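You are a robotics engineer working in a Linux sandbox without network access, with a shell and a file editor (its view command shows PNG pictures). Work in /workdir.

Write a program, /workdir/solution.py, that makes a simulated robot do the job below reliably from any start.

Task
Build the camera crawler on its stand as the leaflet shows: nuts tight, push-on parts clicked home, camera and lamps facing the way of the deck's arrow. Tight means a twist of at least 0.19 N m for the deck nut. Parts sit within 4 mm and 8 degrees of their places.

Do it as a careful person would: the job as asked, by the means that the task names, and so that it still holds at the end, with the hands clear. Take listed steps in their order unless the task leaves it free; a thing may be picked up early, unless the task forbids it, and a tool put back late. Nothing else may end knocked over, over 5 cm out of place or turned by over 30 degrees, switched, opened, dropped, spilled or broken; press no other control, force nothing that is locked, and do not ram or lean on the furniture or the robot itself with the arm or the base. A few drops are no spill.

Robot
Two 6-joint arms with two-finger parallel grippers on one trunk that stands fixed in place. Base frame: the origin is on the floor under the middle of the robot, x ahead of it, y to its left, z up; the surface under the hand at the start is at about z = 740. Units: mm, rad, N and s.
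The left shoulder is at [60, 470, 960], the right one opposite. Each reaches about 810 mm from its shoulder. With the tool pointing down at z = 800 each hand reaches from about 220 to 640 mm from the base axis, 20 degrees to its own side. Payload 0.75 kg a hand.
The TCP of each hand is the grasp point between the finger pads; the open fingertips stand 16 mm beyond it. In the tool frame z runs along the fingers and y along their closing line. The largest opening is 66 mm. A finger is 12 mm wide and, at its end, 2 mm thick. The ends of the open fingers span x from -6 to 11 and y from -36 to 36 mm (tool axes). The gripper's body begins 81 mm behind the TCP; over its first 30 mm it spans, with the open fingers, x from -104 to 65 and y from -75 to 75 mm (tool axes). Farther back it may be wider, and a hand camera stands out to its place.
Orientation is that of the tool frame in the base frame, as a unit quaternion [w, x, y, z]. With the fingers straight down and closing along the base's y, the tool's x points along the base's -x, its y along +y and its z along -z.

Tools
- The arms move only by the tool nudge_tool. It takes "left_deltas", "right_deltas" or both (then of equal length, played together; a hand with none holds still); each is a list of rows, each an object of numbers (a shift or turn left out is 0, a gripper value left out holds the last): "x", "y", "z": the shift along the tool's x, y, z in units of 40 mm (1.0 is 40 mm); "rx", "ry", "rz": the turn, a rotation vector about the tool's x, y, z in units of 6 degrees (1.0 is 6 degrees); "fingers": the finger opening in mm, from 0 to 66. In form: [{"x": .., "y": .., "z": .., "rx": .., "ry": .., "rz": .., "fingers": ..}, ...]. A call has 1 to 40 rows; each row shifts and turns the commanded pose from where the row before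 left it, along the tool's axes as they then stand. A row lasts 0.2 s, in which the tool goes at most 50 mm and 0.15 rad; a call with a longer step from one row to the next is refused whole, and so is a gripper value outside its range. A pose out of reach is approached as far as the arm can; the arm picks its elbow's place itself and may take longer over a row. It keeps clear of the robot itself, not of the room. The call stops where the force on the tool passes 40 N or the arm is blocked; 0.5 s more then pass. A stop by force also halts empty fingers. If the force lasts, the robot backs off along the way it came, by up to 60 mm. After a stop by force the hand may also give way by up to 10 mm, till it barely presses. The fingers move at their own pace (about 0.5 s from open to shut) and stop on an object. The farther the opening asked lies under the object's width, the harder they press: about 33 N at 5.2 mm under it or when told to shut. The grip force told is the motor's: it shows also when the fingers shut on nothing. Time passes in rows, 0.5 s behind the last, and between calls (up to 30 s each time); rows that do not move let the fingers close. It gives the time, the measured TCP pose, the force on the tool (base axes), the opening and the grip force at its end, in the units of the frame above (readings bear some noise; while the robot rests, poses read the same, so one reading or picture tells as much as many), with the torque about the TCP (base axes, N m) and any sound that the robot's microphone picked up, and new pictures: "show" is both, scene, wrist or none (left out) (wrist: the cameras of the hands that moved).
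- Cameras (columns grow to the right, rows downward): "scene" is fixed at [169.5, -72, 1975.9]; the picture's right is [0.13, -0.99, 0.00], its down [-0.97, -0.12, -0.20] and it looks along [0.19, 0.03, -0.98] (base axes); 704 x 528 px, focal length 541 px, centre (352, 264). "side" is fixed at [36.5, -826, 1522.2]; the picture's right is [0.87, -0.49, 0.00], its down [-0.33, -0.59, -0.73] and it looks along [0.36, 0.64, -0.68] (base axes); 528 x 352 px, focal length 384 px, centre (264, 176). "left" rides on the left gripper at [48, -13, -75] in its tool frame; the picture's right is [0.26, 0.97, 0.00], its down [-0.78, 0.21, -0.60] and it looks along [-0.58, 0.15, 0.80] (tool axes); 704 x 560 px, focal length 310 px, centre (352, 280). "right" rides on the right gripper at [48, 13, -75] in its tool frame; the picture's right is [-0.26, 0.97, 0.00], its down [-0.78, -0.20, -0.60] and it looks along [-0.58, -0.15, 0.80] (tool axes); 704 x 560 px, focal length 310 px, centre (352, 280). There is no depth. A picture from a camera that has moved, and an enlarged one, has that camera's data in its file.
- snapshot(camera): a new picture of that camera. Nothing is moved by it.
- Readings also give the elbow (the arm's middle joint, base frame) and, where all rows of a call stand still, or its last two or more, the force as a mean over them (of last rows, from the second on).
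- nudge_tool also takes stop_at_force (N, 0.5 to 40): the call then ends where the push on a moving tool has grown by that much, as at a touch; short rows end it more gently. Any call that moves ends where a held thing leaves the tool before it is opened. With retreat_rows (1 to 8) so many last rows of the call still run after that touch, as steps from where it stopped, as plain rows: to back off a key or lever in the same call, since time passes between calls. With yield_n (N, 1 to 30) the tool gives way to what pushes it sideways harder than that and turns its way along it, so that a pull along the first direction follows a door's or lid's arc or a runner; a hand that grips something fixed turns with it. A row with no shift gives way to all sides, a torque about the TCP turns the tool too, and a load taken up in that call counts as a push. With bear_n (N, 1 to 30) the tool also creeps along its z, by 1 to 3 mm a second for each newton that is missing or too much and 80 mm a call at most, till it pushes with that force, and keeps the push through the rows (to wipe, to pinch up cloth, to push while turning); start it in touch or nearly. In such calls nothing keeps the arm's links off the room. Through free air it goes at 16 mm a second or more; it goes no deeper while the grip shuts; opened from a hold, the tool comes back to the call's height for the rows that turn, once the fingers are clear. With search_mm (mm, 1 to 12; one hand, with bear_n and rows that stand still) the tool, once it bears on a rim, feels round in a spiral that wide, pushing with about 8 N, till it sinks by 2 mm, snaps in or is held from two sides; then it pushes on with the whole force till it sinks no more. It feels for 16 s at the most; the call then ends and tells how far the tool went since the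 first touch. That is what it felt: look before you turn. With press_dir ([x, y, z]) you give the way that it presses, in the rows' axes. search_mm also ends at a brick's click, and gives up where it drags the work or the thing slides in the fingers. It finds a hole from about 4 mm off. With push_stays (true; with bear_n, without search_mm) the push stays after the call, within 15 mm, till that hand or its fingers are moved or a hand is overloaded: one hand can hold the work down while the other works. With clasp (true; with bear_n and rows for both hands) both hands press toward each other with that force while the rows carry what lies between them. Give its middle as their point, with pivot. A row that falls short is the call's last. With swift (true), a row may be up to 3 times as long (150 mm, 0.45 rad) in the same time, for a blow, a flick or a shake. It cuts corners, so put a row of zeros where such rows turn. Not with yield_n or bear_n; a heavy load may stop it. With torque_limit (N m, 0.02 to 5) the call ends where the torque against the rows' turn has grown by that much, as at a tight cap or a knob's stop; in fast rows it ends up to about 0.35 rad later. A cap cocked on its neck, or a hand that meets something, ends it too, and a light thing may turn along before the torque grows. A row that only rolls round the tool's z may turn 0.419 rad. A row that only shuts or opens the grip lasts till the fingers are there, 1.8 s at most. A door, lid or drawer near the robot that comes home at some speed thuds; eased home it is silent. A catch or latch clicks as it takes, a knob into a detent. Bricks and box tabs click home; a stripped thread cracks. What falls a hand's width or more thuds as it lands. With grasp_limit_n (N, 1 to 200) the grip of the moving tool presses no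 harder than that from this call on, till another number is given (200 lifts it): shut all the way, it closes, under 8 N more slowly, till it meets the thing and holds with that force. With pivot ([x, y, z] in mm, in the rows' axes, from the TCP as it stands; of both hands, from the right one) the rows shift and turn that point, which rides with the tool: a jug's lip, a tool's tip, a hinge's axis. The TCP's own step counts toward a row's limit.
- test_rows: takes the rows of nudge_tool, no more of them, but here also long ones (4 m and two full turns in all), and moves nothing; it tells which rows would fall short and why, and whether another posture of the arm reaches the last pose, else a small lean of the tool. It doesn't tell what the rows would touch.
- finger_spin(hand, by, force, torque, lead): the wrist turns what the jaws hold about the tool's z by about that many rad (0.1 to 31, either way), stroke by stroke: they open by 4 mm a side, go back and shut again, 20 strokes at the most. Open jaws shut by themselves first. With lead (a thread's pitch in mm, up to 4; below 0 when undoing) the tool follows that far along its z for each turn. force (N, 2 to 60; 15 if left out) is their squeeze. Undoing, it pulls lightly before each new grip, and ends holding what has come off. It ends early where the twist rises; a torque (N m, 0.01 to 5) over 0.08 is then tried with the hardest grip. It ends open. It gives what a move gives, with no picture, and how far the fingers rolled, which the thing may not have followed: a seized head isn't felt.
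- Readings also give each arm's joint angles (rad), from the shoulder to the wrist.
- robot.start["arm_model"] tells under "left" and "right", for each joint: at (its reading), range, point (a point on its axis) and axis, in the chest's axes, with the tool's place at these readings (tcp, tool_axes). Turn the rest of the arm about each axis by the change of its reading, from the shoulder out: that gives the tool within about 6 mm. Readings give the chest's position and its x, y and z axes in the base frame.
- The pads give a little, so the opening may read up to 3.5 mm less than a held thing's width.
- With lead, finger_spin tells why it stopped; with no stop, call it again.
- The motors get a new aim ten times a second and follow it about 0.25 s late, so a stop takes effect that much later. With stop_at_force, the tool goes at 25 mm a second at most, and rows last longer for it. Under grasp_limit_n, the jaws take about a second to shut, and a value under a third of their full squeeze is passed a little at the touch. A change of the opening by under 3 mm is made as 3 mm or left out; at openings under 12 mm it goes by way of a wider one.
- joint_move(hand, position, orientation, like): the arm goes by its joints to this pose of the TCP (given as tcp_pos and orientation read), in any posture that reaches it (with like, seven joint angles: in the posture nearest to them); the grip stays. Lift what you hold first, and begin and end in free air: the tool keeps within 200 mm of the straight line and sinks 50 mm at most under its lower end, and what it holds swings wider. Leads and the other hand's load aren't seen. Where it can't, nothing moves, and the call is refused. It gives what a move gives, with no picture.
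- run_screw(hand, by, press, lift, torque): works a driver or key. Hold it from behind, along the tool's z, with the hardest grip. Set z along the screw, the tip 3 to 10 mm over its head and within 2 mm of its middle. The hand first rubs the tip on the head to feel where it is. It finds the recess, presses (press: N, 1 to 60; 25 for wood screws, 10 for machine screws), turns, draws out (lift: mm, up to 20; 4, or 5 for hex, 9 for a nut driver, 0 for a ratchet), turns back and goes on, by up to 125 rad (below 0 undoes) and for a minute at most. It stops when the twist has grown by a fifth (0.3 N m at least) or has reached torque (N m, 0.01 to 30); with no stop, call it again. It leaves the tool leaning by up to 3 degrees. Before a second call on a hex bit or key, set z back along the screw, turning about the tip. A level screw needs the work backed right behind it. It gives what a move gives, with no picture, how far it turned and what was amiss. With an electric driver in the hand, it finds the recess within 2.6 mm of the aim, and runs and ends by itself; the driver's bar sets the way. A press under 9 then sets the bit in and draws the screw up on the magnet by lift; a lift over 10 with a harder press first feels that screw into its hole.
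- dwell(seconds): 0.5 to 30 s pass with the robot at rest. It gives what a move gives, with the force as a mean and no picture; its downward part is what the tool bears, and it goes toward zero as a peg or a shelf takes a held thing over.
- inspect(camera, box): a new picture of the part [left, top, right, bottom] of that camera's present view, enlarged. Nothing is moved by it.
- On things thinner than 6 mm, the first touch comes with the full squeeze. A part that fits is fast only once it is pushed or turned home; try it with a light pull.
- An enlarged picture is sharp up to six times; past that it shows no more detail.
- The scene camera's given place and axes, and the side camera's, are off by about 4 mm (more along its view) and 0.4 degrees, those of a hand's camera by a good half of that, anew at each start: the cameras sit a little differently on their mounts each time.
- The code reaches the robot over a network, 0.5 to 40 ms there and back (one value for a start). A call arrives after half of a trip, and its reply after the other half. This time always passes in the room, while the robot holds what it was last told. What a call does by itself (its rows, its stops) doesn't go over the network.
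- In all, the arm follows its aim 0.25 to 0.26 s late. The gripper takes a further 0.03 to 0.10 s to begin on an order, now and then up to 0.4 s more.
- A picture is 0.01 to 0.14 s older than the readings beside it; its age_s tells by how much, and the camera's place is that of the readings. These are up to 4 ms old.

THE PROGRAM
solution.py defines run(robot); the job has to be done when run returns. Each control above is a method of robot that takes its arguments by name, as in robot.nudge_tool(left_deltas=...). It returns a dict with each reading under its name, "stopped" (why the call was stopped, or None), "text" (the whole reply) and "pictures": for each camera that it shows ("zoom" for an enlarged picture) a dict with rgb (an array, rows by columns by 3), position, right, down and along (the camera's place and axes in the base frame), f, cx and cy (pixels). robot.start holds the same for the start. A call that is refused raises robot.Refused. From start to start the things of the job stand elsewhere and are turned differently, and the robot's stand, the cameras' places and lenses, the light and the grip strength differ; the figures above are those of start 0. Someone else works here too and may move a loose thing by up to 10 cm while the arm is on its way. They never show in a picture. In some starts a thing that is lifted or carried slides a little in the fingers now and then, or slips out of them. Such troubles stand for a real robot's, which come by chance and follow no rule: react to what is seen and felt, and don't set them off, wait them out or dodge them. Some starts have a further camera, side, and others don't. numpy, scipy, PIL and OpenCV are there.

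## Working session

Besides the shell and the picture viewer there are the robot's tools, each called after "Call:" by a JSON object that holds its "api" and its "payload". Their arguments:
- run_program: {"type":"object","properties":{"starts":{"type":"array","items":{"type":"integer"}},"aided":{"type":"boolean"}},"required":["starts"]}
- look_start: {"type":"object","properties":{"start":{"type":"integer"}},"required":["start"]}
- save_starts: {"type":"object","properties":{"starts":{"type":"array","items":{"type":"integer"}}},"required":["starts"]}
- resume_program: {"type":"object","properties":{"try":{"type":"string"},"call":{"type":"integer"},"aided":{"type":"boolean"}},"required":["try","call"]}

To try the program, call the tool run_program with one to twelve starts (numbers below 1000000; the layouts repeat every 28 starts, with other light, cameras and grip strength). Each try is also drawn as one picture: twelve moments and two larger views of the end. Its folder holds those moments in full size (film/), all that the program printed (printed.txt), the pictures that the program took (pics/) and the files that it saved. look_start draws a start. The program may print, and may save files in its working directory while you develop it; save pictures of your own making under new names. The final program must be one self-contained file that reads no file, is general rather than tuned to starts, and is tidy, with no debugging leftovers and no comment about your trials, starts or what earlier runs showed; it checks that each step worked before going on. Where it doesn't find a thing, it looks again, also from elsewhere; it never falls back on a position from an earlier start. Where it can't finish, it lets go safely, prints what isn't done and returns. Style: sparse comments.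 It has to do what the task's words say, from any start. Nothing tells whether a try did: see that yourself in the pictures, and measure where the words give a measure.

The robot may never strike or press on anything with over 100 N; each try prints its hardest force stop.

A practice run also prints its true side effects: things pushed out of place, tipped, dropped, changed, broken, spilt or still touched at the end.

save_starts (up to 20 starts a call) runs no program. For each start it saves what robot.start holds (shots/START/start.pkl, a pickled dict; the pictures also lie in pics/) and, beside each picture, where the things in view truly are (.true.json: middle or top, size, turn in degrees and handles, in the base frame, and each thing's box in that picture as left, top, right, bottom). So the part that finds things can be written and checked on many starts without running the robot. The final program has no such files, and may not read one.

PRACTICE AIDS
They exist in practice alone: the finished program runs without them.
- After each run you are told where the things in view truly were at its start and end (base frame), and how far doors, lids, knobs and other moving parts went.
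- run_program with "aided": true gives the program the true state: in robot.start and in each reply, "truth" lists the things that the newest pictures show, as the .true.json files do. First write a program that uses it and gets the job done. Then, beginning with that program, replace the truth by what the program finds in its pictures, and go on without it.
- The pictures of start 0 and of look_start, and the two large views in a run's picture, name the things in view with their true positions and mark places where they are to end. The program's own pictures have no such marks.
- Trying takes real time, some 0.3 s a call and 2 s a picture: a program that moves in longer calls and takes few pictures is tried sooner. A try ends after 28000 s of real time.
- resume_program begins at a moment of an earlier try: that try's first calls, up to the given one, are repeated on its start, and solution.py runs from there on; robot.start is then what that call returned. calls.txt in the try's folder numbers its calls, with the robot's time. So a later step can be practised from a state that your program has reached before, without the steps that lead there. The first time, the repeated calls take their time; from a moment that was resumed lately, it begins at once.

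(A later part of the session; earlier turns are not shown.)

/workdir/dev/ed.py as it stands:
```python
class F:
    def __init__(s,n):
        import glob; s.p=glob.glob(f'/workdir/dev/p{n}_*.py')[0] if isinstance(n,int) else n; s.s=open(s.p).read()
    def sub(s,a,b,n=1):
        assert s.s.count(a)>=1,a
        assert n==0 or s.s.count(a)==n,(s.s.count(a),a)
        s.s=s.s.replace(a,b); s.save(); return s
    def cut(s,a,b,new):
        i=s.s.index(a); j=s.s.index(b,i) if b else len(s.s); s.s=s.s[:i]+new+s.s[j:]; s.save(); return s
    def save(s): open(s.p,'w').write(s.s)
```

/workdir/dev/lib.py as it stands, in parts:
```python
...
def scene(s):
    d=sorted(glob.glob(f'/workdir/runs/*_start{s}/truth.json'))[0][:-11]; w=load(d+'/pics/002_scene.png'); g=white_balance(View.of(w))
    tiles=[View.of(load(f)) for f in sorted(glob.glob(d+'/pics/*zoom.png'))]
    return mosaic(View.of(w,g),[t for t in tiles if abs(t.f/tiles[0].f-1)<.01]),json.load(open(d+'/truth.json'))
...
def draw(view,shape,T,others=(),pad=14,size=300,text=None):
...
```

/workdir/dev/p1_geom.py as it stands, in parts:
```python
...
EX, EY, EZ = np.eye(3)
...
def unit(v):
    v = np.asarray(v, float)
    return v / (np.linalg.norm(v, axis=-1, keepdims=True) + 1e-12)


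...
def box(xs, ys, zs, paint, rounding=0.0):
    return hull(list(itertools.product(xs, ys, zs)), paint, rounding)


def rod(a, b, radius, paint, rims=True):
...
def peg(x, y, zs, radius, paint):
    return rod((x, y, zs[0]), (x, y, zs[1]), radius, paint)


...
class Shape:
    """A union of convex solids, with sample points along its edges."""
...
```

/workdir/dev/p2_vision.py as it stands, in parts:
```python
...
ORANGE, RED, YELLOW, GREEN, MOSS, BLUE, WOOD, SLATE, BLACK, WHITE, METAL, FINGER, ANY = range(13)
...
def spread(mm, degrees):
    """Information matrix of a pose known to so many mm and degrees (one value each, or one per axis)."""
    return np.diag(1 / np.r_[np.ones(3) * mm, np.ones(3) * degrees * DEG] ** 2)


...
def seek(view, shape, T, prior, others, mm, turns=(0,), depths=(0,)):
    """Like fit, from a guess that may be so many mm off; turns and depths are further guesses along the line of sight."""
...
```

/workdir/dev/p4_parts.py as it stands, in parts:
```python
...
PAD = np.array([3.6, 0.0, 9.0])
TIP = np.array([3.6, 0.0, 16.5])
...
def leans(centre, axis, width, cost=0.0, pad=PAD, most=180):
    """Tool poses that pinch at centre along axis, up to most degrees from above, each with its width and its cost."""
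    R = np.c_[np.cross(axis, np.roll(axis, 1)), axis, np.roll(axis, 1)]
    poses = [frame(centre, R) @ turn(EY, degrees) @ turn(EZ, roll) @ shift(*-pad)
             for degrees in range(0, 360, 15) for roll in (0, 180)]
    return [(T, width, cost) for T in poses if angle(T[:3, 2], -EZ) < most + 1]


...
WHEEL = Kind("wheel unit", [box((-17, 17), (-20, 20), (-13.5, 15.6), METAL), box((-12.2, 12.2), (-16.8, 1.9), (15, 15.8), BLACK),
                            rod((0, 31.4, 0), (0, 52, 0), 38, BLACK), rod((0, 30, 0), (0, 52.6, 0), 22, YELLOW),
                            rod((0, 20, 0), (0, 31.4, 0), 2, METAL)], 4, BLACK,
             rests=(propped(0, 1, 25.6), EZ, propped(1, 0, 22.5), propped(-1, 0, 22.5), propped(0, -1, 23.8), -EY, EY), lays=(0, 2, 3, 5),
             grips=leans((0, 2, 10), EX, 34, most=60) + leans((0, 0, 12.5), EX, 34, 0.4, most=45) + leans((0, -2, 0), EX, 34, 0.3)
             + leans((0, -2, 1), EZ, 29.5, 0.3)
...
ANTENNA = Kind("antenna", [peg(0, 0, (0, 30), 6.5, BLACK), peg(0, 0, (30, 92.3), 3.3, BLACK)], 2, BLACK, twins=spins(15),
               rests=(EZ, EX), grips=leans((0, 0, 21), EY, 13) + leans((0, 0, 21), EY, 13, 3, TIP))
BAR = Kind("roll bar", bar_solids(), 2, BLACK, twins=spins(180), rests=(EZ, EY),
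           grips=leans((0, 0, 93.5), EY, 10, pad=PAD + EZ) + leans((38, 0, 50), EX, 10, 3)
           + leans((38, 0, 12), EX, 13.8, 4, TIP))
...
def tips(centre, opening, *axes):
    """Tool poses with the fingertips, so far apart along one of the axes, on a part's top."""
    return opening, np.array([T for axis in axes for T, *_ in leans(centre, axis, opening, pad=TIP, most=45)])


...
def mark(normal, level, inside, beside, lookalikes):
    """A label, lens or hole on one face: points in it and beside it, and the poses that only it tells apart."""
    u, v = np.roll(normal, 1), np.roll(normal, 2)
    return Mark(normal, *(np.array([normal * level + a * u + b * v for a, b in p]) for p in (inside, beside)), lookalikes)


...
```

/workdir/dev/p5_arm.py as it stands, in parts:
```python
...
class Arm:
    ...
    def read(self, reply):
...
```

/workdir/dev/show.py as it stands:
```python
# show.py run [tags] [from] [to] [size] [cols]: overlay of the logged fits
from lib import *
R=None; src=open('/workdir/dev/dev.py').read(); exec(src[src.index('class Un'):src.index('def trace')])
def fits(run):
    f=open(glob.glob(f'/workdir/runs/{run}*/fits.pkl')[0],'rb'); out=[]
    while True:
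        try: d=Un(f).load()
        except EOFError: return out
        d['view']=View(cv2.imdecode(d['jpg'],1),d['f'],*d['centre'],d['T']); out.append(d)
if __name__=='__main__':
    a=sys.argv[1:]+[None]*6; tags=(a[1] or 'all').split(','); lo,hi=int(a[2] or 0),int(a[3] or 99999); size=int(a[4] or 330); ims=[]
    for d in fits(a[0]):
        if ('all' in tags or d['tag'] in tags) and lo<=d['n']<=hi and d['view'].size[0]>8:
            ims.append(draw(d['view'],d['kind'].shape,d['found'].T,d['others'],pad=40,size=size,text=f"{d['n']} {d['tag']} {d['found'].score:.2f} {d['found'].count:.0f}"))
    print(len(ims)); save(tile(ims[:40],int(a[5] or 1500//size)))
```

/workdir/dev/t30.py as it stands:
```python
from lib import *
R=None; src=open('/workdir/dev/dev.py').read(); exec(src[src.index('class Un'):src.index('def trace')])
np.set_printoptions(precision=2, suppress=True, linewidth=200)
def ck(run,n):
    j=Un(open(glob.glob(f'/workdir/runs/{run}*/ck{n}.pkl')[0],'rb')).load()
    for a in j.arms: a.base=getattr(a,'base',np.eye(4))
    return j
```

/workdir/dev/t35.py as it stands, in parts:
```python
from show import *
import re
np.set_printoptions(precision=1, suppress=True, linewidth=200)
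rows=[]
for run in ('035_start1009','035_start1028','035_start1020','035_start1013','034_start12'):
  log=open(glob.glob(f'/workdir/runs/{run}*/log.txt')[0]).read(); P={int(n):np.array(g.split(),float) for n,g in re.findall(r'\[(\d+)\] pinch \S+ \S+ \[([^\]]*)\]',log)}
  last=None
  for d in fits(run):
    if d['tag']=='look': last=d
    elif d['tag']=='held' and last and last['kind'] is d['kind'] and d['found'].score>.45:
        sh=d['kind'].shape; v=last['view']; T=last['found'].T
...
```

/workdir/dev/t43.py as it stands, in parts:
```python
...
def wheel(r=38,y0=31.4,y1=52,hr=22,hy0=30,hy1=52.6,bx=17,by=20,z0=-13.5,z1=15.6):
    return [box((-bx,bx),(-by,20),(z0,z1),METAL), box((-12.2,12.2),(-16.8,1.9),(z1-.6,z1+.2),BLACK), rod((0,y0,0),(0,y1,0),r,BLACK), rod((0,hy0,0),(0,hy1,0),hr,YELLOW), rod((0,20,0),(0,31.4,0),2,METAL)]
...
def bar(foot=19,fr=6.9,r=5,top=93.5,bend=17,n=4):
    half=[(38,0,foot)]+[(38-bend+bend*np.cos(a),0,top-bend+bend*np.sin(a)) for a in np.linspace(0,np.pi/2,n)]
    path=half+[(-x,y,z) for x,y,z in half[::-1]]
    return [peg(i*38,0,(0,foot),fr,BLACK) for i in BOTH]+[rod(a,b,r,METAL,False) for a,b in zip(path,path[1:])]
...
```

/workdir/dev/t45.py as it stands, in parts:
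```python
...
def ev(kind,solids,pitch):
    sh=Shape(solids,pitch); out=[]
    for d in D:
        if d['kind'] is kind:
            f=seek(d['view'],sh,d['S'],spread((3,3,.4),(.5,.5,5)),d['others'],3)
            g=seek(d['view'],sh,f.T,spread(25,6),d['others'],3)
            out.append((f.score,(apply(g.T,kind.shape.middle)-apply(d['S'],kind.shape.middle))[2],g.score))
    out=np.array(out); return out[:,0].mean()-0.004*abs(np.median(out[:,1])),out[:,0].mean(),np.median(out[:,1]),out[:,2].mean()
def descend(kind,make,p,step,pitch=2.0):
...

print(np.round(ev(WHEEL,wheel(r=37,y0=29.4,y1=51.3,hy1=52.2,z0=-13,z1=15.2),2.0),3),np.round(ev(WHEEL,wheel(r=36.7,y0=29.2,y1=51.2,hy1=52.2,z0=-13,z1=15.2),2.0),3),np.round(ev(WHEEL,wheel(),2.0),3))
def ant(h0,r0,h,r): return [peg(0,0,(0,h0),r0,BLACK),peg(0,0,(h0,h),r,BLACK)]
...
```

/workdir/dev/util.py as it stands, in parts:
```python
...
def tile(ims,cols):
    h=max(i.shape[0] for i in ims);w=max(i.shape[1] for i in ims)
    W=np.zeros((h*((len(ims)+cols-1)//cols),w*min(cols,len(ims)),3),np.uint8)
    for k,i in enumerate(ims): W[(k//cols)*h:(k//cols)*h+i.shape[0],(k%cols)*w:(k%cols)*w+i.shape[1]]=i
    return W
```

```bash
cd /workdir/dev; python3 - <<'EOF'
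s=open('t45.py').read(); s=s[:s.index("print(np.round(ev(WHEEL")]
s+='''
from show import *
def ant(h0,r0,h,r): return [peg(0,0,(0,h0),r0,BLACK),peg(0,0,(h0,h),r,BLACK)]
descend(ANTENNA,ant,dict(h0=28,r0=6.5,h=87,r=3.4),dict(h0=.7,r0=.15,h=.6,r=.1))
sh=Shape(ant(28,6.5,87.3,3.4)); ims=[]
for d in D:
    if d['kind'] is ANTENNA:
        f=seek(d['view'],sh,d['S'],spread((3,3,.4),(.5,.5,5)),d['others'],3); ims.append(draw(d['view'],sh,f.T,d['others'],pad=30,size=370,text=f"{f.score:.2f}"))
save(tile(ims[:12],4))
'''
open('t46.py','w').write(s)
EOF
python3 t46.py; cd ../runs; grep -B6 "say pat" 03[0-7]*/log.txt | grep -i antenna | head
```

```text
start [0.64 0.64 0.71 0.65]
{'h0': 28, 'r0': 6.5, 'h': 87, 'r': 3.4} [0.64 0.64 0.71 0.65]
```

View /workdir/pics/m.png

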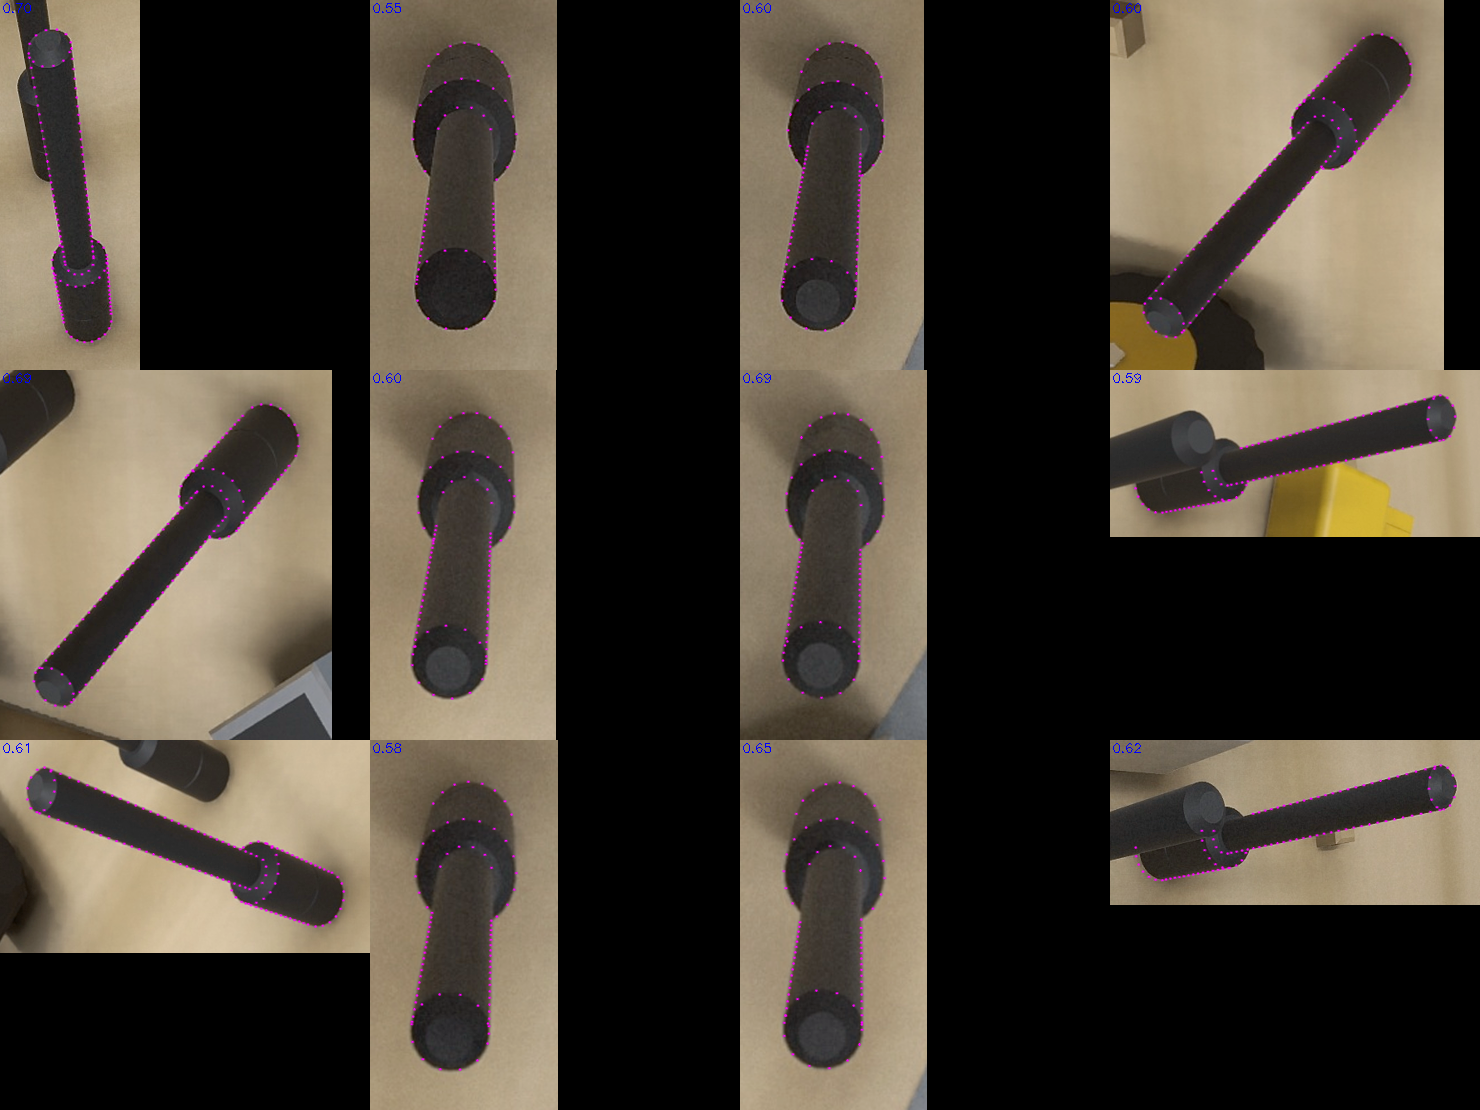

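```bash
cd /workdir/dev; cat > t47.py <<'EOF'
import t43
from t43 import *
from show import *
D=[d for run in ('037_start1009','037_start1010','039_start1008','039_start1010') for d in fits(run) if d['kind'] is BAR and d['view'].size[0]>8 and d['found'].score>0.4]
D=[d for d in D if abs(unit(d['view'].T[:3,3]-d['found'].T[:3,3])@d['found'].T[:3,1])>0.45]
print(len(D),[d['tag'] for d in D])
for top in (89,90,91,92,93,94,95):
  for bend in (14,17,20):
    sh=Shape(bar(foot=14,top=top,bend=bend)); print(top,bend,np.round([seek(d['view'],sh,d['found'].T,spread(25,6),d['others'],4).score for d in D],2))
sh=Shape(bar(foot=14,top=91)); save(tile([draw(d['view'],sh,seek(d['view'],sh,d['found'].T,spread(25,6),d['others'],4).T,d['others'],pad=30,size=480) for d in D[:6]],3))
EOF
python3 t47.py
```

```text
31 ['seated', 'look', 'look', 'look', 'look', 'look', 'look', 'look', 'look', 'look', 'look', 'look', 'look', 'look', 'look', 'look', 'look', 'look', 'look', 'look', 'look', 'look', 'look', 'look', 'look', 'held', 'held', 'look', 'look', 'held', 'held']
89 14 [0.32 0.45 0.6  0.58 0.49 0.45 0.51 0.56 0.45 0.59 0.58 0.52 0.57 0.51 0.58 0.52 0.57 0.43 0.58 0.56 0.53 0.45 0.57 0.45 0.48 0.53 0.53 0.48 0.67 0.6  0.75]
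89 17 [0.33 0.45 0.59 0.59 0.47 0.45 0.52 0.56 0.45 0.59 0.58 0.53 0.57 0.54 0.58 0.48 0.58 0.41 0.59 0.55 0.53 0.45 0.6  0.48 0.48 0.51 0.54 0.52 0.67 0.57 0.75]
89 20 [0.28 0.49 0.57 0.57 0.48 0.44 0.51 0.55 0.4  0.59 0.58 0.49 0.57 0.59 0.58 0.45 0.57 0.4  0.58 0.55 0.46 0.46 0.55 0.46 0.48 0.49 0.53 0.43 0.64 0.57 0.71]
90 14 [0.32 0.45 0.58 0.58 0.47 0.43 0.52 0.56 0.44 0.59 0.58 0.52 0.57 0.52 0.58 0.52 0.56 0.42 0.59 0.57 0.52 0.45 0.53 0.47 0.48 0.53 0.53 0.48 0.68 0.61 0.76]
90 17 [0.38 0.44 0.57 0.59 0.48 0.46 0.52 0.55 0.45 0.59 0.58 0.52 0.57 0.52 0.58 0.5  0.58 0.43 0.58 0.56 0.48 0.45 0.59 0.47 0.49 0.52 0.54 0.54 0.67 0.57 0.74]
90 20 [0.33 0.47 0.57 0.59 0.48 0.46 0.53 0.56 0.41 0.59 0.58 0.5  0.57 0.55 0.58 0.49 0.56 0.41 0.59 0.57 0.52 0.47 0.54 0.47 0.48 0.5  0.54 0.45 0.64 0.58 0.72]
91 14 [0.31 0.46 0.52 0.54 0.48 0.42 0.49 0.55 0.44 0.59 0.58 0.49 0.57 0.53 0.58 0.53 0.57 0.42 0.59 0.54 0.45 0.45 0.56 0.48 0.48 0.54 0.52 0.47 0.59 0.66 0.75]
91 17 [0.36 0.48 0.59 0.55 0.48 0.44 0.48 0.56 0.46 0.59 0.58 0.51 0.57 0.53 0.58 0.48 0.58 0.42 0.58 0.54 0.56 0.45 0.64 0.48 0.48 0.52 0.54 0.53 0.58 0.69 0.85]
91 20 [0.35 0.47 0.58 0.59 0.48 0.47 0.53 0.56 0.46 0.59 0.58 0.49 0.56 0.52 0.58 0.5  0.58 0.42 0.59 0.56 0.53 0.45 0.54 0.47 0.49 0.51 0.54 0.49 0.54 0.64 0.71]
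92 14 [0.34 0.45 0.54 0.54 0.47 0.43 0.47 0.56 0.45 0.59 0.58 0.53 0.57 0.54 0.58 0.51 0.58 0.48 0.58 0.55 0.52 0.45 0.52 0.47 0.46 0.54 0.52 0.49 0.58 0.66 0.82]
92 17 [0.38 0.45 0.58 0.55 0.49 0.46 0.48 0.55 0.47 0.59 0.58 0.52 0.57 0.53 0.58 0.51 0.57 0.42 0.6  0.55 0.53 0.45 0.65 0.46 0.49 0.54 0.51 0.51 0.58 0.7  0.86]
92 20 [0.36 0.47 0.55 0.56 0.47 0.46 0.48 0.56 0.47 0.59 0.58 0.51 0.57 0.55 0.58 0.49 0.58 0.44 0.58 0.55 0.52 0.46 0.5  0.46 0.49 0.49 0.54 0.48 0.55 0.65 0.79]
93 14 [0.36 0.44 0.55 0.55 0.49 0.46 0.47 0.56 0.44 0.59 0.58 0.5  0.57 0.47 0.58 0.5  0.57 0.46 0.6  0.57 0.52 0.45 0.55 0.43 0.47 0.55 0.5  0.5  0.57 0.53 0.81]
93 17 [0.39 0.44 0.59 0.57 0.47 0.43 0.49 0.56 0.45 0.59 0.58 0.5  0.57 0.57 0.58 0.5  0.56 0.47 0.58 0.57 0.52 0.46 0.64 0.43 0.44 0.53 0.52 0.5  0.57 0.71 0.86]
93 20 [0.36 0.46 0.58 0.57 0.48 0.46 0.49 0.55 0.44 0.59 0.58 0.5  0.56 0.56 0.58 0.49 0.57 0.43 0.58 0.54 0.44 0.44 0.66 0.42 0.45 0.53 0.54 0.49 0.55 0.66 0.79]
94 14 [0.37 0.45 0.55 0.56 0.48 0.43 0.46 0.55 0.44 0.59 0.58 0.48 0.56 0.48 0.58 0.45 0.57 0.48 0.59 0.54 0.54 0.46 0.48 0.41 0.42 0.55 0.5  0.47 0.57 0.53 0.8 ]
94 17 [0.4  0.44 0.59 0.56 0.48 0.41 0.48 0.55 0.46 0.59 0.58 0.49 0.56 0.58 0.58 0.48 0.56 0.47 0.59 0.54 0.46 0.46 0.62 0.43 0.42 0.53 0.51 0.47 0.55 0.55 0.86]
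94 20 [0.36 0.41 0.57 0.55 0.48 0.45 0.49 0.55 0.46 0.59 0.58 0.47 0.56 0.46 0.58 0.49 0.57 0.44 0.59 0.54 0.54 0.45 0.54 0.42 0.44 0.53 0.53 0.49 0.53 0.67 0.79]
95 14 [0.37 0.44 0.47 0.51 0.48 0.44 0.42 0.55 0.44 0.59 0.58 0.47 0.56 0.5  0.58 0.46 0.57 0.52 0.58 0.54 0.45 0.46 0.49 0.41 0.41 0.55 0.5  0.45 0.56 0.52 0.75]
95 17 [0.41 0.43 0.54 0.53 0.47 0.43 0.43 0.56 0.45 0.59 0.58 0.49 0.57 0.5  0.58 0.47 0.57 0.52 0.59 0.55 0.52 0.45 0.49 0.41 0.41 0.54 0.51 0.45 0.55 0.56 0.7 ]
95 20 [0.37 0.39 0.53 0.53 0.49 0.46 0.44 0.56 0.47 0.59 0.58 0.46 0.57 0.59 0.58 0.49 0.56 0.49 0.59 0.56 0.52 0.45 0.63 0.4  0.41 0.54 0.49 0.46 0.52 0.6  0.79]
```

View /workdir/pics/m.png

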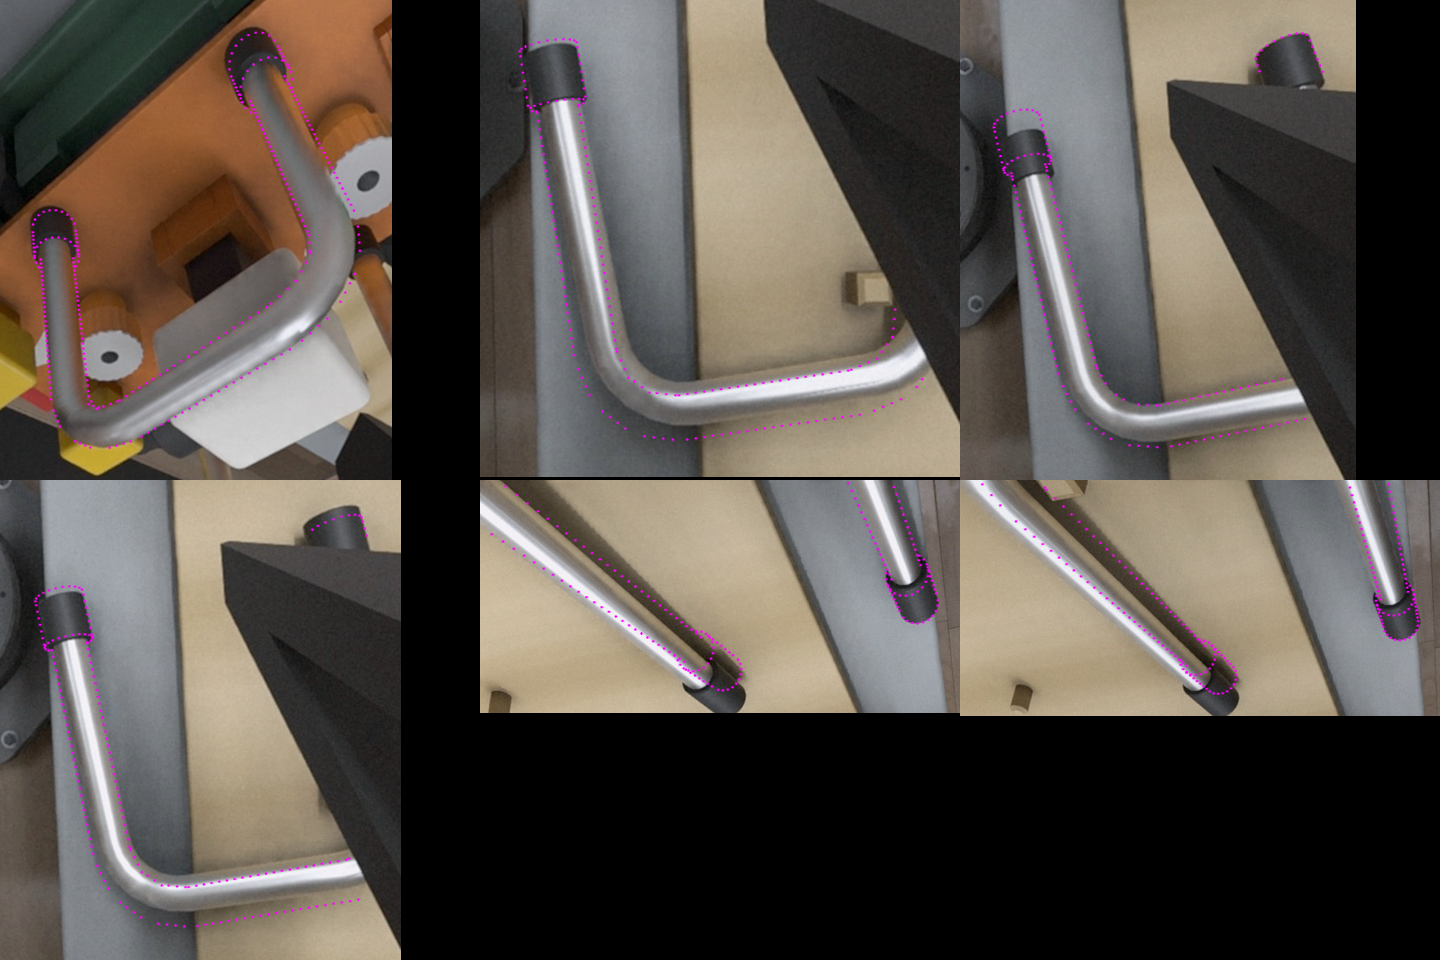

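```bash
cd /workdir/dev; python3 - <<'EOF'
s=open('t45.py').read(); s=s[:s.index("print(np.round(ev(WHEEL")]
s+='''
for kw in (dict(hy0=30),dict(hy0=29.2),dict(hy0=29.2,hr=21.6),dict(hy0=29.2,r=36.6),dict(hy0=29.7,y0=29.9),dict(hy0=28.8,y0=29),dict(hy0=29.2,z0=-13)):
    p=dict(r=37,y0=29.4,y1=51.3,hy1=52.2,z0=-13.5,z1=15.2); p.update(kw); print(kw,np.round(ev(WHEEL,wheel(**p),2.0),3).tolist())
'''
open('t46.py','w').write(s)
EOF
python3 t46.py
```

```text
{'hy0': 30} [0.573, 0.573, -0.246, 0.585]
{'hy0': 29.2} [0.567, 0.568, -0.246, 0.58]
{'hy0': 29.2, 'hr': 21.6} [0.561, 0.562, -0.272, 0.571]
{'hy0': 29.2, 'r': 36.6} [0.569, 0.569, -0.16, 0.585]
{'hy0': 29.7, 'y0': 29.9} [0.556, 0.557, -0.307, 0.574]
{'hy0': 28.8, 'y0': 29} [0.558, 0.559, -0.336, 0.571]
{'hy0': 29.2, 'z0': -13} [0.567, 0.568, -0.246, 0.579]
```

```bash
cd /workdir/dev; cat > e3.py <<'EOF'
from ed import F
f=F(4)
f.sub("half = [(38, 0, 19)] + [(21 + 17 * np.cos(a), 0, 76.5 + 17 * np.sin(a))","half = [(38, 0, 14)] + [(21 + 17 * np.cos(a), 0, 75 + 17 * np.sin(a))")
f.sub("peg(i * 38, 0, (0, 19), 6.9, BLACK)","peg(i * 38, 0, (0, 14), 6.9, BLACK)")
f.sub('''(-13.5, 15.6), METAL), box((-12.2, 12.2), (-16.8, 1.9), (15, 15.8), BLACK),
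                            rod((0, 31.4, 0), (0, 52, 0), 38, BLACK), rod((0, 30, 0), (0, 52.6, 0), 22, YELLOW),
                            rod((0, 20, 0), (0, 31.4, 0), 2, METAL)]''','''(-13.5, 15.2), METAL), box((-12.2, 12.2), (-16.8, 1.9), (14.6, 15.4), BLACK),
                            rod((0, 29.4, 0), (0, 51.3, 0), 37, BLACK), rod((0, 29.2, 0), (0, 52.2, 0), 22, YELLOW),
                            rod((0, 20, 0), (0, 29.4, 0), 2, METAL)]''')
f.sub("leans((0, 41.7, 31.5), EY, 20.6, 3, most=15)","leans((0, 41, 31), EY, 24, 3, most=15)")
f.sub("box((-14, 14), (-12, 12), (12, 36), YELLOW, 2.5),\n                     rod((13, 0, 24), (15, 0, 24), 9.3, METAL)]","box((-13.7, 13.7), (-11.7, 11.7), (12, 36), YELLOW, 2),\n                     rod((13, 0, 24), (14.7, 0, 24), 9, METAL)]")
f.sub("peg(0, 0, (0, 11), 9, METAL), peg(0, 0, (11, 25), 12.3, METAL)","peg(0, 0, (0, 10.5), 9, METAL), peg(0, 0, (10.5, 25), 12.25, METAL)")
f.sub("[peg(0, 0, (0, 30), 6.5, BLACK), peg(0, 0, (30, 92.3), 3.3, BLACK)]","[peg(0, 0, (0, 28), 6.5, BLACK), peg(0, 0, (28, 87.3), 3.4, BLACK)]")
f.sub("leans((0, 0, 21), EY, 13) + leans((0, 0, 21), EY, 13, 3, TIP)","leans((0, 0, 20), EY, 13) + leans((0, 0, 20), EY, 13, 3, TIP)")
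f.sub("leans((0, 0, 93.5), EY, 10, pad=PAD + EZ)","leans((0, 0, 92), EY, 10, pad=PAD - EZ)")
f.sub("leans((38, 0, 12), EX, 13.8, 4, TIP)","leans((38, 0, 9), EX, 13.8, 4, TIP)")
f.sub("WHEEL: tips((0, 2, 15.6)","WHEEL: tips((0, 2, 15.2)")
f.sub("tips((0, 0, 92.3), 0, EY), BAR: tips((0, 0, 98.5)","tips((0, 0, 88.8), 0, EY), BAR: tips((0, 0, 97)")
f.sub("mark(EZ, 15.7,","mark(EZ, 15.3,")
EOF
python3 e3.py; cd ../runs; grep -n "nut" 037_start1012/log.txt | sed -n 1,60p | cut -c1-210 | grep -v survey | head -50
```

```text
116:[60] fit look deck nut 0.87 79 [ 1.5  0.4 -0.1 -0.1  0.  -0.2] at [401.1 -12.  739.9] 
118:[71] fit held deck nut 0.63 65 [ 2.7 -0.1  1.8 -0.1  0.2  0.2] at [400.6 -12.9 786.2] 
119:[73] fit held deck nut 0.63 63 [-0.  -0.   0.2 -0.   0.3  0. ] at [ 495.3 -557.   767.2] 
243:[317] fit stays deck nut 0.95 85 [-0.3 -0.3  0.  -0.4  0.5 -0. ] at [ 372.9 -284.9  743.8] 
244:[317] fit stays deck nut 0.77 89 [-0.7  2.2 -1.5 -0.5  0.2  0. ] at [ 501.3 -561.8  738.5] 
381:[549] fit stays deck nut 0.95 85 [-0.4 -0.7  0.2 -0.3  0.6 -0. ] at [ 372.8 -285.3  743.9] 
382:[549] fit stays deck nut 0.73 89 [-0.7  2.3 -1.5 -0.3  0.2  0. ] at [ 501.3 -561.7  738.6] 
426:[628] fit look deck nut 0.76 74 [  9.1   4.9   1.3   7.2 -15.7   0.7] at [ 382.3 -279.8  745.1] 
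427:[630] fit look deck nut 0.71 74 [-0.4 -0.9  1.3 -1.  -0.6 -0.3] at [ 381.9 -280.7  746.4] 
429:[641] fit held deck nut 0.35 59 [-3.2 -0.2  1.8 -0.5  0.4  0.2] at [ 387.6 -277.9  801.7] 
430:[643] fit held deck nut 0.36 58 [-0.6 -0.   1.  -0.2 -0.   0.1] at [390.1 -94.3 892.9] 
432:[647] fit held deck nut 0.33 58 [-0.2  0.1  0.1 -0.1 -0.3 -0.1] at [388.1 -96.6 856.2] 
434:[648] RELERR deck nut [-2.8 -4.3  8.3] tool [ 7.1 -0.2 -6.7] base [0.4 0.7 0. ]
436:[652] say hover deck nut [ 0.3 -0.1 17.3  0.1  0.1 -0.1] F [ 6.   7.6 -0.4] w 22.20 t 1113
437:[653] say down deck nut [ 0.2 -1.7 11.3 -0.1 -0.  -0.3] F [-3.3 -3.8 -1.1] w 22.20 t 1114
438:[654] say down deck nut [-0.1 -0.9  8.1 -0.1  0.1 -0.1] F [ 1.6  1.7 -0.4] w 22.20 t 1116
439:[655] say down deck nut [-0.4 -0.5  5.6  0.   0.  -0.2] F [5.  5.6 0.3] w 22.20 t 1117
440:[656] fit held deck nut 0.34 59 [ 0.1 -0.  -0.4 -0.3 -0.3  0.1] at [388.4 -96.9 839.9] 
441:[656] say seen deck nut [-0.3 -0.5  6.1  0.4  0.  -0.3] F [5.  5.6 0.3] w 22.20 t 1117
445:[663] fit seated deck nut 0.07 82 [  0.3   0.3  11.2  -4.1 -10.8   0. ] at [389.2 -96.2 845.3] 
447:[666] fit seated deck nut 0.05 81 [  0.3  -0.1  11.1  -4.1 -11.3   0. ] at [389.  -96.2 845.4] 
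449:[669] fit seated deck nut 0.07 81 [-0.5  0.4  8.6  3.8 10.3  0. ] at [388.4 -96.  842.8] 
451:[670] TROUBLE the deck nut is not home @ ['advance', 'finish'] 
461:[679] fit stays deck nut 0.73 89 [-0.6  2.2 -1.6 -0.5  0.2  0. ] at [ 501.4 -561.8  738.5] 
463:[681] fit look deck nut 0.68 81 [-1.7  2.7 -0.1 -0.1  0.   0. ] at [ 500.3 -561.3  740. ] 
465:[693] fit held deck nut 0.71 65 [-0.1 -0.2 -0.7  0.1 -0.   0.2] at [ 498.2 -562.1  796.3] 
466:[695] fit held deck nut 0.39 64 [-0.  -0.   0.2 -0.   0.   0. ] at [415.9  -4.5 897.1] 
467:[696] fit heldfar deck nut 0.40 64 [-0.1 -0.1  0.2  0.1 -0.   0. ] at [416.   -4.5 897.1] 
469:[701] fit held deck nut 0.35 63 [ 0.1 -0.  -0.1 -0.   0.   0. ] at [420.7  -2.3 855.6] 
471:[702] RELERR deck nut [-0.9 -0.7 -0.5] tool [1.2 0.3 0.1] base [0.1 1.2 0.1]
473:[706] say hover deck nut [-0.2 -0.3 17.1  0.2  0.3  0.1] F [-1.1 -1.  -0.2] w 22.20 t 1191
474:[707] say down deck nut [ 1.7  1.1 13.4  0.4 -0.3 -0. ] F [-2.9 -5.3  1.1] w 22.20 t 1192
475:[708] say down deck nut [ 2.5  1.5 12.9  0.5 -0.5 -0.2] F [-2.  -3.1  1.6] w 22.20 t 1193
477:[709] say felt deck nut [ 0.2 -2.2  5.5  2.2 -1.   0.2] F [3.  2.9 3.7] w 22.00 t 1202
478:[710] fit held deck nut 0.56 63 [-1.4 -0.2  0.5  0.2  1.5  0.1] at [422.   -2.7 839.1] 
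479:[710] say seen deck nut [ 1.1 -1.1  5.5  0.8 -0.3  0.1] F [3.  2.9 3.7] w 22.00 t 1202
483:[718] fit seated deck nut 0.60 82 [ 1.  -0.2  5.4  0.1  0.4  0. ] at [421.2  -4.2 839.3] 
484:[719] truth [('stand', 406.0, -50.0, -108.0, 0, [740.0, 796.0]), ('chassis', 405.0, -51.0, -108.0, 0, [786.0, 847.0]), ('nut', 421.0, -3.0, 35.0, 0, [840.0, 865.0])] model [420.2  -4.  846.4] -109
495:[728] fit stays deck nut 0.58 89 [ 0.1 -0.1  0.  -0.  -0.4 -0. ] at [ 626.9 -379.7  776.2] 
498:[731] fit seated deck nut 0.58 77 [ 0.6 -0.6  5.9  0.4  0.3 -0. ] at [420.8  -6.6 839.7] 
499:[732] truth [('stand', 406.0, -50.0, -108.0, 0, [740.0, 796.0]), ('chassis', 405.0, -51.0, -108.0, 0, [786.0, 847.0]), ('nut', 421.0, -3.0, 35.0, 0, [840.0, 865.0])] model [420.1  -6.  846.3] -109
509:[741] fit stays deck nut 0.58 89 [ 0.1 -0.   0.1  0.  -0.4 -0.1] at [ 626.9 -379.7  776.2] 
525:[759] fit seated deck nut 0.58 79 [0.9 0.  5.6 0.  0.3 0. ] at [420.4  -3.8 839.7] 
526:[760] truth [('stand', 406.0, -50.0, -108.0, 0, [740.0, 796.0]), ('chassis', 405.0, -51.0, -108.0, 0, [786.0, 847.0]), ('nut', 421.0, -3.0, 35.0, 0, [840.0, 865.0])] model [419.5  -3.9 846.6] -109
536:[769] fit stays deck nut 0.59 89 [ 0.  -0.   0.1  0.  -0.4 -0.1] at [ 626.9 -379.7  776.3] 
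540:[772] fit seated deck nut 0.56 78 [ 0.8 -0.5  5.8  0.3  0.4 -0. ] at [420.9  -6.5 839.7] 
541:[773] truth [('stand', 406.0, -50.0, -108.0, 0, [740.0, 796.0]), ('chassis', 405.0, -51.0, -108.0, 0, [786.0, 847.0]), ('nut', 421.0, -3.0, 35.0, 0, [840.0, 865.0])] model [420.1  -5.9 846.4] -109
551:[782] fit stays deck nut 0.58 89 [ 0.1 -0.   0.1  0.  -0.4 -0.1] at [ 626.9 -379.7  776.2] 
555:[785] fit seated deck nut 0.59 79 [ 0.6 -0.6  5.8  0.4  0.3 -0. ] at [421.   -6.4 839.6] 
556:[786] truth [('stand', 406.0, -50.0, -108.0, 0, [740.0, 796.0]), ('chassis', 405.0, -51.0, -108.0, 0, [786.0, 847.0]), ('nut', 421.0, -3.0, 35.0, 0, [840.0, 865.0])] model [420.4  -5.7 846.3] -109
```

```bash
cd /workdir/runs; grep -n "lamp\|TROUBLE" 037_start1010/log.txt | grep -v survey | cut -c1-170 | head -70
```

```text
107:[70] fit look lamp 0.01 82 [-2.5  4.1  0.   0.  -0.   1.2] at [292.7   6.3 752. ] [ 0.  -0.3 -0.1 -1.1]
108:[70] TROUBLE the lamp is not where it was @ ['advance', 'place_stand', 'lay_out', 'put_aside', 'take', 'approach'] 
120:[85] fit stays lamp 0.82 79 [ 0.  -0.3 -1.  -1.4  0.   0.1] at [ 508.7 -371.6  751. ] [ 0.  -1.1 -0.9 -0.1]
165:[245] fit look lamp 0.59 82 [-1.4  0.3  0.1 -0.1 -0.1 -0.4] at [293.9  67.  752. ] [ 0.  -1.2 -0.2 -0.3]
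166:[247] fit look lamp 0.59 103 [ 0.1 -0.1 -0.1  0.1  0.  -0.3] at [293.9  66.9 752. ] [ 0.  -4.  -0.4 -1.8]
167:[249] fit look lamp 0.53 79 [-0.7 -0.5 -0.   0.2  0.1  0.6] at [293.3  66.4 752. ] [ 0.9 -6.  -0.4 -2.4]
169:[260] fit held lamp 0.57 47 [-0.9 -0.2 -2.4  0.1 -1.8  0.4] at [294.2  65.5 806.6] [ 0.9 -8.8 -0.6 -4.3]
170:[262] fit held lamp 0.46 48 [ 1.7 -0.2  2.   0.2  0.9 -0.5] at [380.1 723.8 761.6] [ 0.9 -8.7 -0.6 -4.3]
172:[273] fit look lamp 0.55 79 [-0.4 -0.8 -0.1 -0.  -0.1 -0.2] at [ 508.2 -372.   751.9] [ 0.  -1.1 -0.9 -0.1]
174:[283] fit held lamp 0.70 56 [-1.9 -0.8  1.8  0.2 -0.9  0.1] at [ 511.7 -366.   807.7] [ 0.  -3.5 -1.1 -1. ]
175:[285] fit held lamp 0.68 57 [ 0.  -0.1  0.1  0.1  0.1 -0.3] at [427.2  -2.3 781.8] [ 0.  -4.5 -1.1 -1. ]
177:[295] fit look lamp 0.69 80 [ 1.   1.   0.2 -0.2 -0.2  0.1] at [425.    1.5 752.2] [ 0.  -5.5 -1.1 -1. ]
178:[297] fit look lamp 0.83 114 [-1.4 -0.4 -0.3  0.1  0.3  0.1] at [423.6   1.1 752. ] [-0.4 -9.1 -1.1 -3.1]
179:[299] fit look lamp 0.70 88 [ 1.8  0.8  0.   0.1 -0.5  0.1] at [425.4   1.9 752. ] [ -0.4 -11.2  -2.7  -3.7]
181:[308] fit held lamp 0.53 47 [ 0.1 -0.1 -1.9  0.3  0.4 -0.4] at [424.2  -0.2 808.4] [ -0.4 -14.4  -2.7  -5.4]
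182:[310] fit held lamp 0.36 46 [ 0.2 -0.2 -0.3  0.1  0.2  0. ] at [439.6 736.  762.8] [ -0.4 -13.9  -2.7  -5.4]
183:[311] fit heldfar lamp 0.48 48 [ 1.6 -0.2  1.4 -0.   4.1 -0. ] at [439.7 733.9 762.6] [ -0.4 -13.9  -2.7  -5.4]
185:[315] TROUBLE the left arm was stopped: stopped in row 3 (left hand): the force on the tool passed its limit at 40 N (the readings are from after the stop); the comma
186:[317] fit held lamp 0.17 41 [-3.4  0.  -2.4  0.1  1.  -0.2] at [449.2 737.7 770.5] [ -0.4 -13.9  -2.7  -5.4]
187:[318] fit heldfar lamp 0.53 52 [ 8.1 -0.  -1.4 -0.1 -1.2 -0.8] at [449.  728.4 777.3] [ -0.4 -13.9  -2.7  -5.4]
189:[321] fit held lamp 0.49 52 [ 0.3 -0.  -0.5  0.1  0.6 -0.2] at [333.6 219.4 768.8] [ -0.4 -14.4  -2.7  -5.4]
201:[339] fit stays lamp 0.08 70 [ 2.2  2.2  0.  -0.5  0.7 -0.2] at [336.6 218.5 740. ] [ -0.4 -14.9  -2.7  -5.4]
209:[339] fit stays lamp 0.00 101 [ 0.2 -0.1 -0.1  0.   0.  -0. ] at [381.9 732.4 739.9] [ 0.9 -8.2 -0.6 -4.3]
321:[527] TROUBLE the wheel unit can't be got at @ ['advance', 'fit_next', 'take', 'approach'] 
337:[542] fit stays lamp 0.58 122 [ 0.   0.6 -1.3  0.1 -0.9 -0.2] at [408.3 748.7 750.7] [ 0.4 -0.1  0.  -0.9]
338:[542] fit stays lamp 0.68 93 [-0.2  0.2 -1.1  1.7 -0.  -0.1] at [340.8 225.  750.9] [ 0.  -0.  -0.  -0.9]
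402:[648] TROUBLE the wheel unit is askew in the fingers @ ['advance', 'fit_next', 'take'] 
420:[670] fit stays lamp 0.57 122 [-0.   0.6 -1.3  0.  -0.7 -0.1] at [408.3 748.7 750.7] [ 0.4 -0.1  0.  -0.9]
421:[670] fit stays lamp 0.70 93 [-0.2  0.2 -1.2  1.8  0.1 -0.1] at [340.8 225.  750.8] [ 0.  -0.  -0.  -0.9]
687:[1179] fit look lamp 0.78 77 [ 2.2  1.7 -0.3  0.   0.2 -0.1] at [410.5 749.8 751.6] [ 0.4 -0.1  0.  -0.9]
688:[1181] fit look lamp 0.63 99 [-0.2 -0.9  0.1  0.1 -0.1  0.4] at [410.3 748.9 751.8] [ 0.4 -1.5 -0.1 -4.4]
689:[1183] fit look lamp 0.60 84 [-0.1  0.7  0.1 -0.1  0.   0.8] at [410.2 749.7 751.9] [ 1.1 -2.6 -0.1 -6.8]
690:[1190] TROUBLE the fingers met something @ ['advance', 'fit_next', 'take', 'pinch'] 
696:[1205] fit stays lamp 0.55 121 [-2.  -0.7 -1.9  0.  -0.8 -1. ] at [408.3 749.  749.9] [ 1.1 -3.4 -0.1 -9.4]
697:[1205] fit stays lamp 0.71 93 [-0.2  0.3 -1.3  1.9  0.1 -0.3] at [340.7 225.  750.7] [ 0.  -0.  -0.  -0.9]
699:[1207] fit look lamp 0.64 83 [ 0.5  0.2 -0.1  0.   0.  -1.4] at [410.8 749.9 751.8] [ 1.1 -3.4 -0.1 -9.4]
700:[1213] TROUBLE the fingers met something @ ['advance', 'fit_next', 'take', 'pinch'] 
706:[1228] fit stays lamp 0.59 122 [-2.5 -0.7 -2.   0.2 -1.1 -0.1] at [408.3 749.2 749.7] [  1.1  -4.8  -0.3 -12.3]
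707:[1228] fit stays lamp 0.71 93 [-0.2  0.3 -1.2  1.8  0.1 -0.3] at [340.7 225.  750.7] [ 0.  -0.  -0.  -0.9]
709:[1230] fit look lamp 0.64 95 [-0.8 -0.6 -0.  -0.2 -0.1  0.2] at [409.9 749.2 751.7] [  1.1  -4.8  -0.3 -12.3]
710:[1236] TROUBLE the fingers met something @ ['advance', 'fit_next', 'take', 'pinch'] 
716:[1251] fit stays lamp 0.58 122 [-1.7 -0.2 -1.8  0.2 -0.9 -0.2] at [408.2 749.1 749.9] [  1.1  -6.   -0.4 -15. ]
717:[1251] fit stays lamp 0.71 93 [-0.2  0.2 -1.3  1.8  0.1 -0.3] at [340.7 225.  750.7] [ 0.  -0.  -0.  -0.9]
727:[1263] fit look lamp 0.53 76 [ 0.6  0.9  0.3  0.  -0.1  0.4] at [410.5 750.2 751.9] [  1.1  -6.   -0.4 -15. ]
729:[1274] fit held lamp 0.65 51 [-1.9  0.5  0.8 -0.3 -2.5 -0.1] at [407.6 749.8 804.3] [  1.1  -6.3  -0.7 -17.4]
730:[1276] fit held lamp 0.53 52 [ 0.1  0.1 -0.2 -0.3 -0.5  0.1] at [512.1 513.2 792.6] [  1.1  -6.3  -0.7 -18.4]
732:[1285] fit look lamp 0.57 81 [-0.1  0.7 -0.9 -0.2 -0.1 -0.3] at [510.4 512.8 760.1] [  1.1  -6.3  -0.7 -19.4]
734:[1294] fit held lamp 0.66 58 [-0.4 -0.4  0.2 -0.2  1.9 -0.3] at [514.1 514.7 817.7] [  1.1  -7.   -0.8 -21.4]
735:[1296] fit held lamp 0.69 58 [-0.1 -0.   0.1  0.  -0.5 -0. ] at [363.1 133.8 891.7] [  1.1  -7.   -0.8 -22.4]
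737:[1300] fit held lamp 0.65 56 [-0.1  0.   0.2  0.  -0.3  0.1] at [352.2 137.2 854. ] [  1.1  -7.   -0.8 -23.4]
740:[1304] say hover lamp [ 0.3 -0.3 14.1  0.1 -0.2 -0.1] F [-0.8  0.  -0.2] w 26.70 t 2337
741:[1305] say down lamp [-0.  -0.4  6.4 -0.  -0.2 -0.1] F [ 3.  -3.1 -0.3] w 26.70 t 2338
742:[1306] say down lamp [-0.2 -0.6  2.  -0.1 -0.  -0.2] F [ 4.5 -3.   1.2] w 26.70 t 2339
743:[1307] fit held lamp 0.73 57 [ 0.1 -0.1 -0.3  0.1  0.4 -0.1] at [352.5 135.9 836.3] [  1.1  -7.   -0.8 -24.4]
744:[1307] say seen lamp [ 0.1 -0.5  2.1  0.1 -0.4 -0.2] F [ 4.5 -3.   1.2] w 26.70 t 2339
752:[1318] fit look lamp 0.58 102 [-0.7  0.4 -0.4  0.  -0.2 -0.8] at [340.2 225.1 751.5] [ 0.  -0.  -0.  -0.9]
753:[1320] fit look lamp 0.73 131 [ 0.2  0.5  0.3 -0.1  0.1 -0.5] at [340.4 225.6 751.8] [-0.  -3.2 -1.9 -0.7]
754:[1322] fit look lamp 0.64 89 [-0.   0.  -0.1  0.  -0.2  0. ] at [340.4 225.7 751.8] [ 1.  -5.5 -2.  -1.4]
756:[1332] fit held lamp 0.66 57 [-0.7 -0.1 -0.   0.4  0.6 -0.3] at [343.  223.  810.6] [ 1.  -8.5 -2.2 -2.9]
757:[1334] fit held lamp 0.47 58 [ 0.1 -0.1 -0.1  0.   0.4 -0. ] at [508.1 514.9 789.1] [ 1.  -9.5 -2.2 -2.9]
759:[1343] fit look lamp 0.55 77 [ 1.1  0.6 -0.9 -0.2 -0.1 -0.8] at [512.5 513.2 760.1] [  1.  -10.5  -2.2  -2.9]
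761:[1352] fit held lamp 0.62 51 [-0.   0.3 -1.2 -0.1  1.7 -0.1] at [514.6 516.3 816.3] [  1.  -13.   -2.4  -4. ]
762:[1354] fit held lamp 0.70 54 [-0.4  0.1  0.7  0.1 -1.5 -0.1] at [286.1  79.7 912.3] [  1.  -14.   -2.4  -4. ]
764:[1360] fit held lamp 0.52 49 [ 0.  -0.   0.   0.  -0.3  0. ] at [411.5 133.5 854.5] [  1.  -15.   -2.4  -4. ]
767:[1365] say hover lamp [ 0.6 -0.4 15.7  0.  -0.3  0.3] F [ 3.  -4.8 -1.8] w 26.70 t 2437
768:[1366] say down lamp [-0.7  0.3  9.   0.2  0.1  0.1] F [ 0.6  0.5 -1.8] w 26.70 t 2438
769:[1367] say down lamp [-0.4  0.3  5.5 -0.1  0.  -0.2] F [ 0.6 -0.1 -1.2] w 26.70 t 2439
770:[1368] say down lamp [-0.6  0.5  1.5  0.2 -0.  -0.1] F [ 0.9  0.2 -2. ] w 26.70 t 2441
771:[1369] fit held lamp 0.84 19 [-0.2 -0.1  0.3  0.1 -0.2 -0.1] at [410.9 134.1 835.4] [  1.  -16.   -2.4  -4. ]
772:[1369] say seen lamp [-0.2  0.4  1.5  0.  -0.2 -0.1] F [ 0.9  0.2 -2. ] w 26.70 t 2441
```

```bash
cd /workdir/dev; python3 - <<'EOF'
from util import *
ims=[]
for L in range(28):
    f=glob.glob(f'/workdir/shots/{L}/pics/*scene.png')[0]
    im=cv2.imread(f)[60:330,0:704,::-1].copy(); cv2.putText(im,str(L),(4,24),0,.9,(255,0,0),2); ims.append(cv2.resize(im,None,fx=.66,fy=.66,interpolation=cv2.INTER_AREA))
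save(np.vstack([np.hstack(ims[i:i+4]) for i in range(0,28,4)]))
EOF
```

```text
(no output)
```

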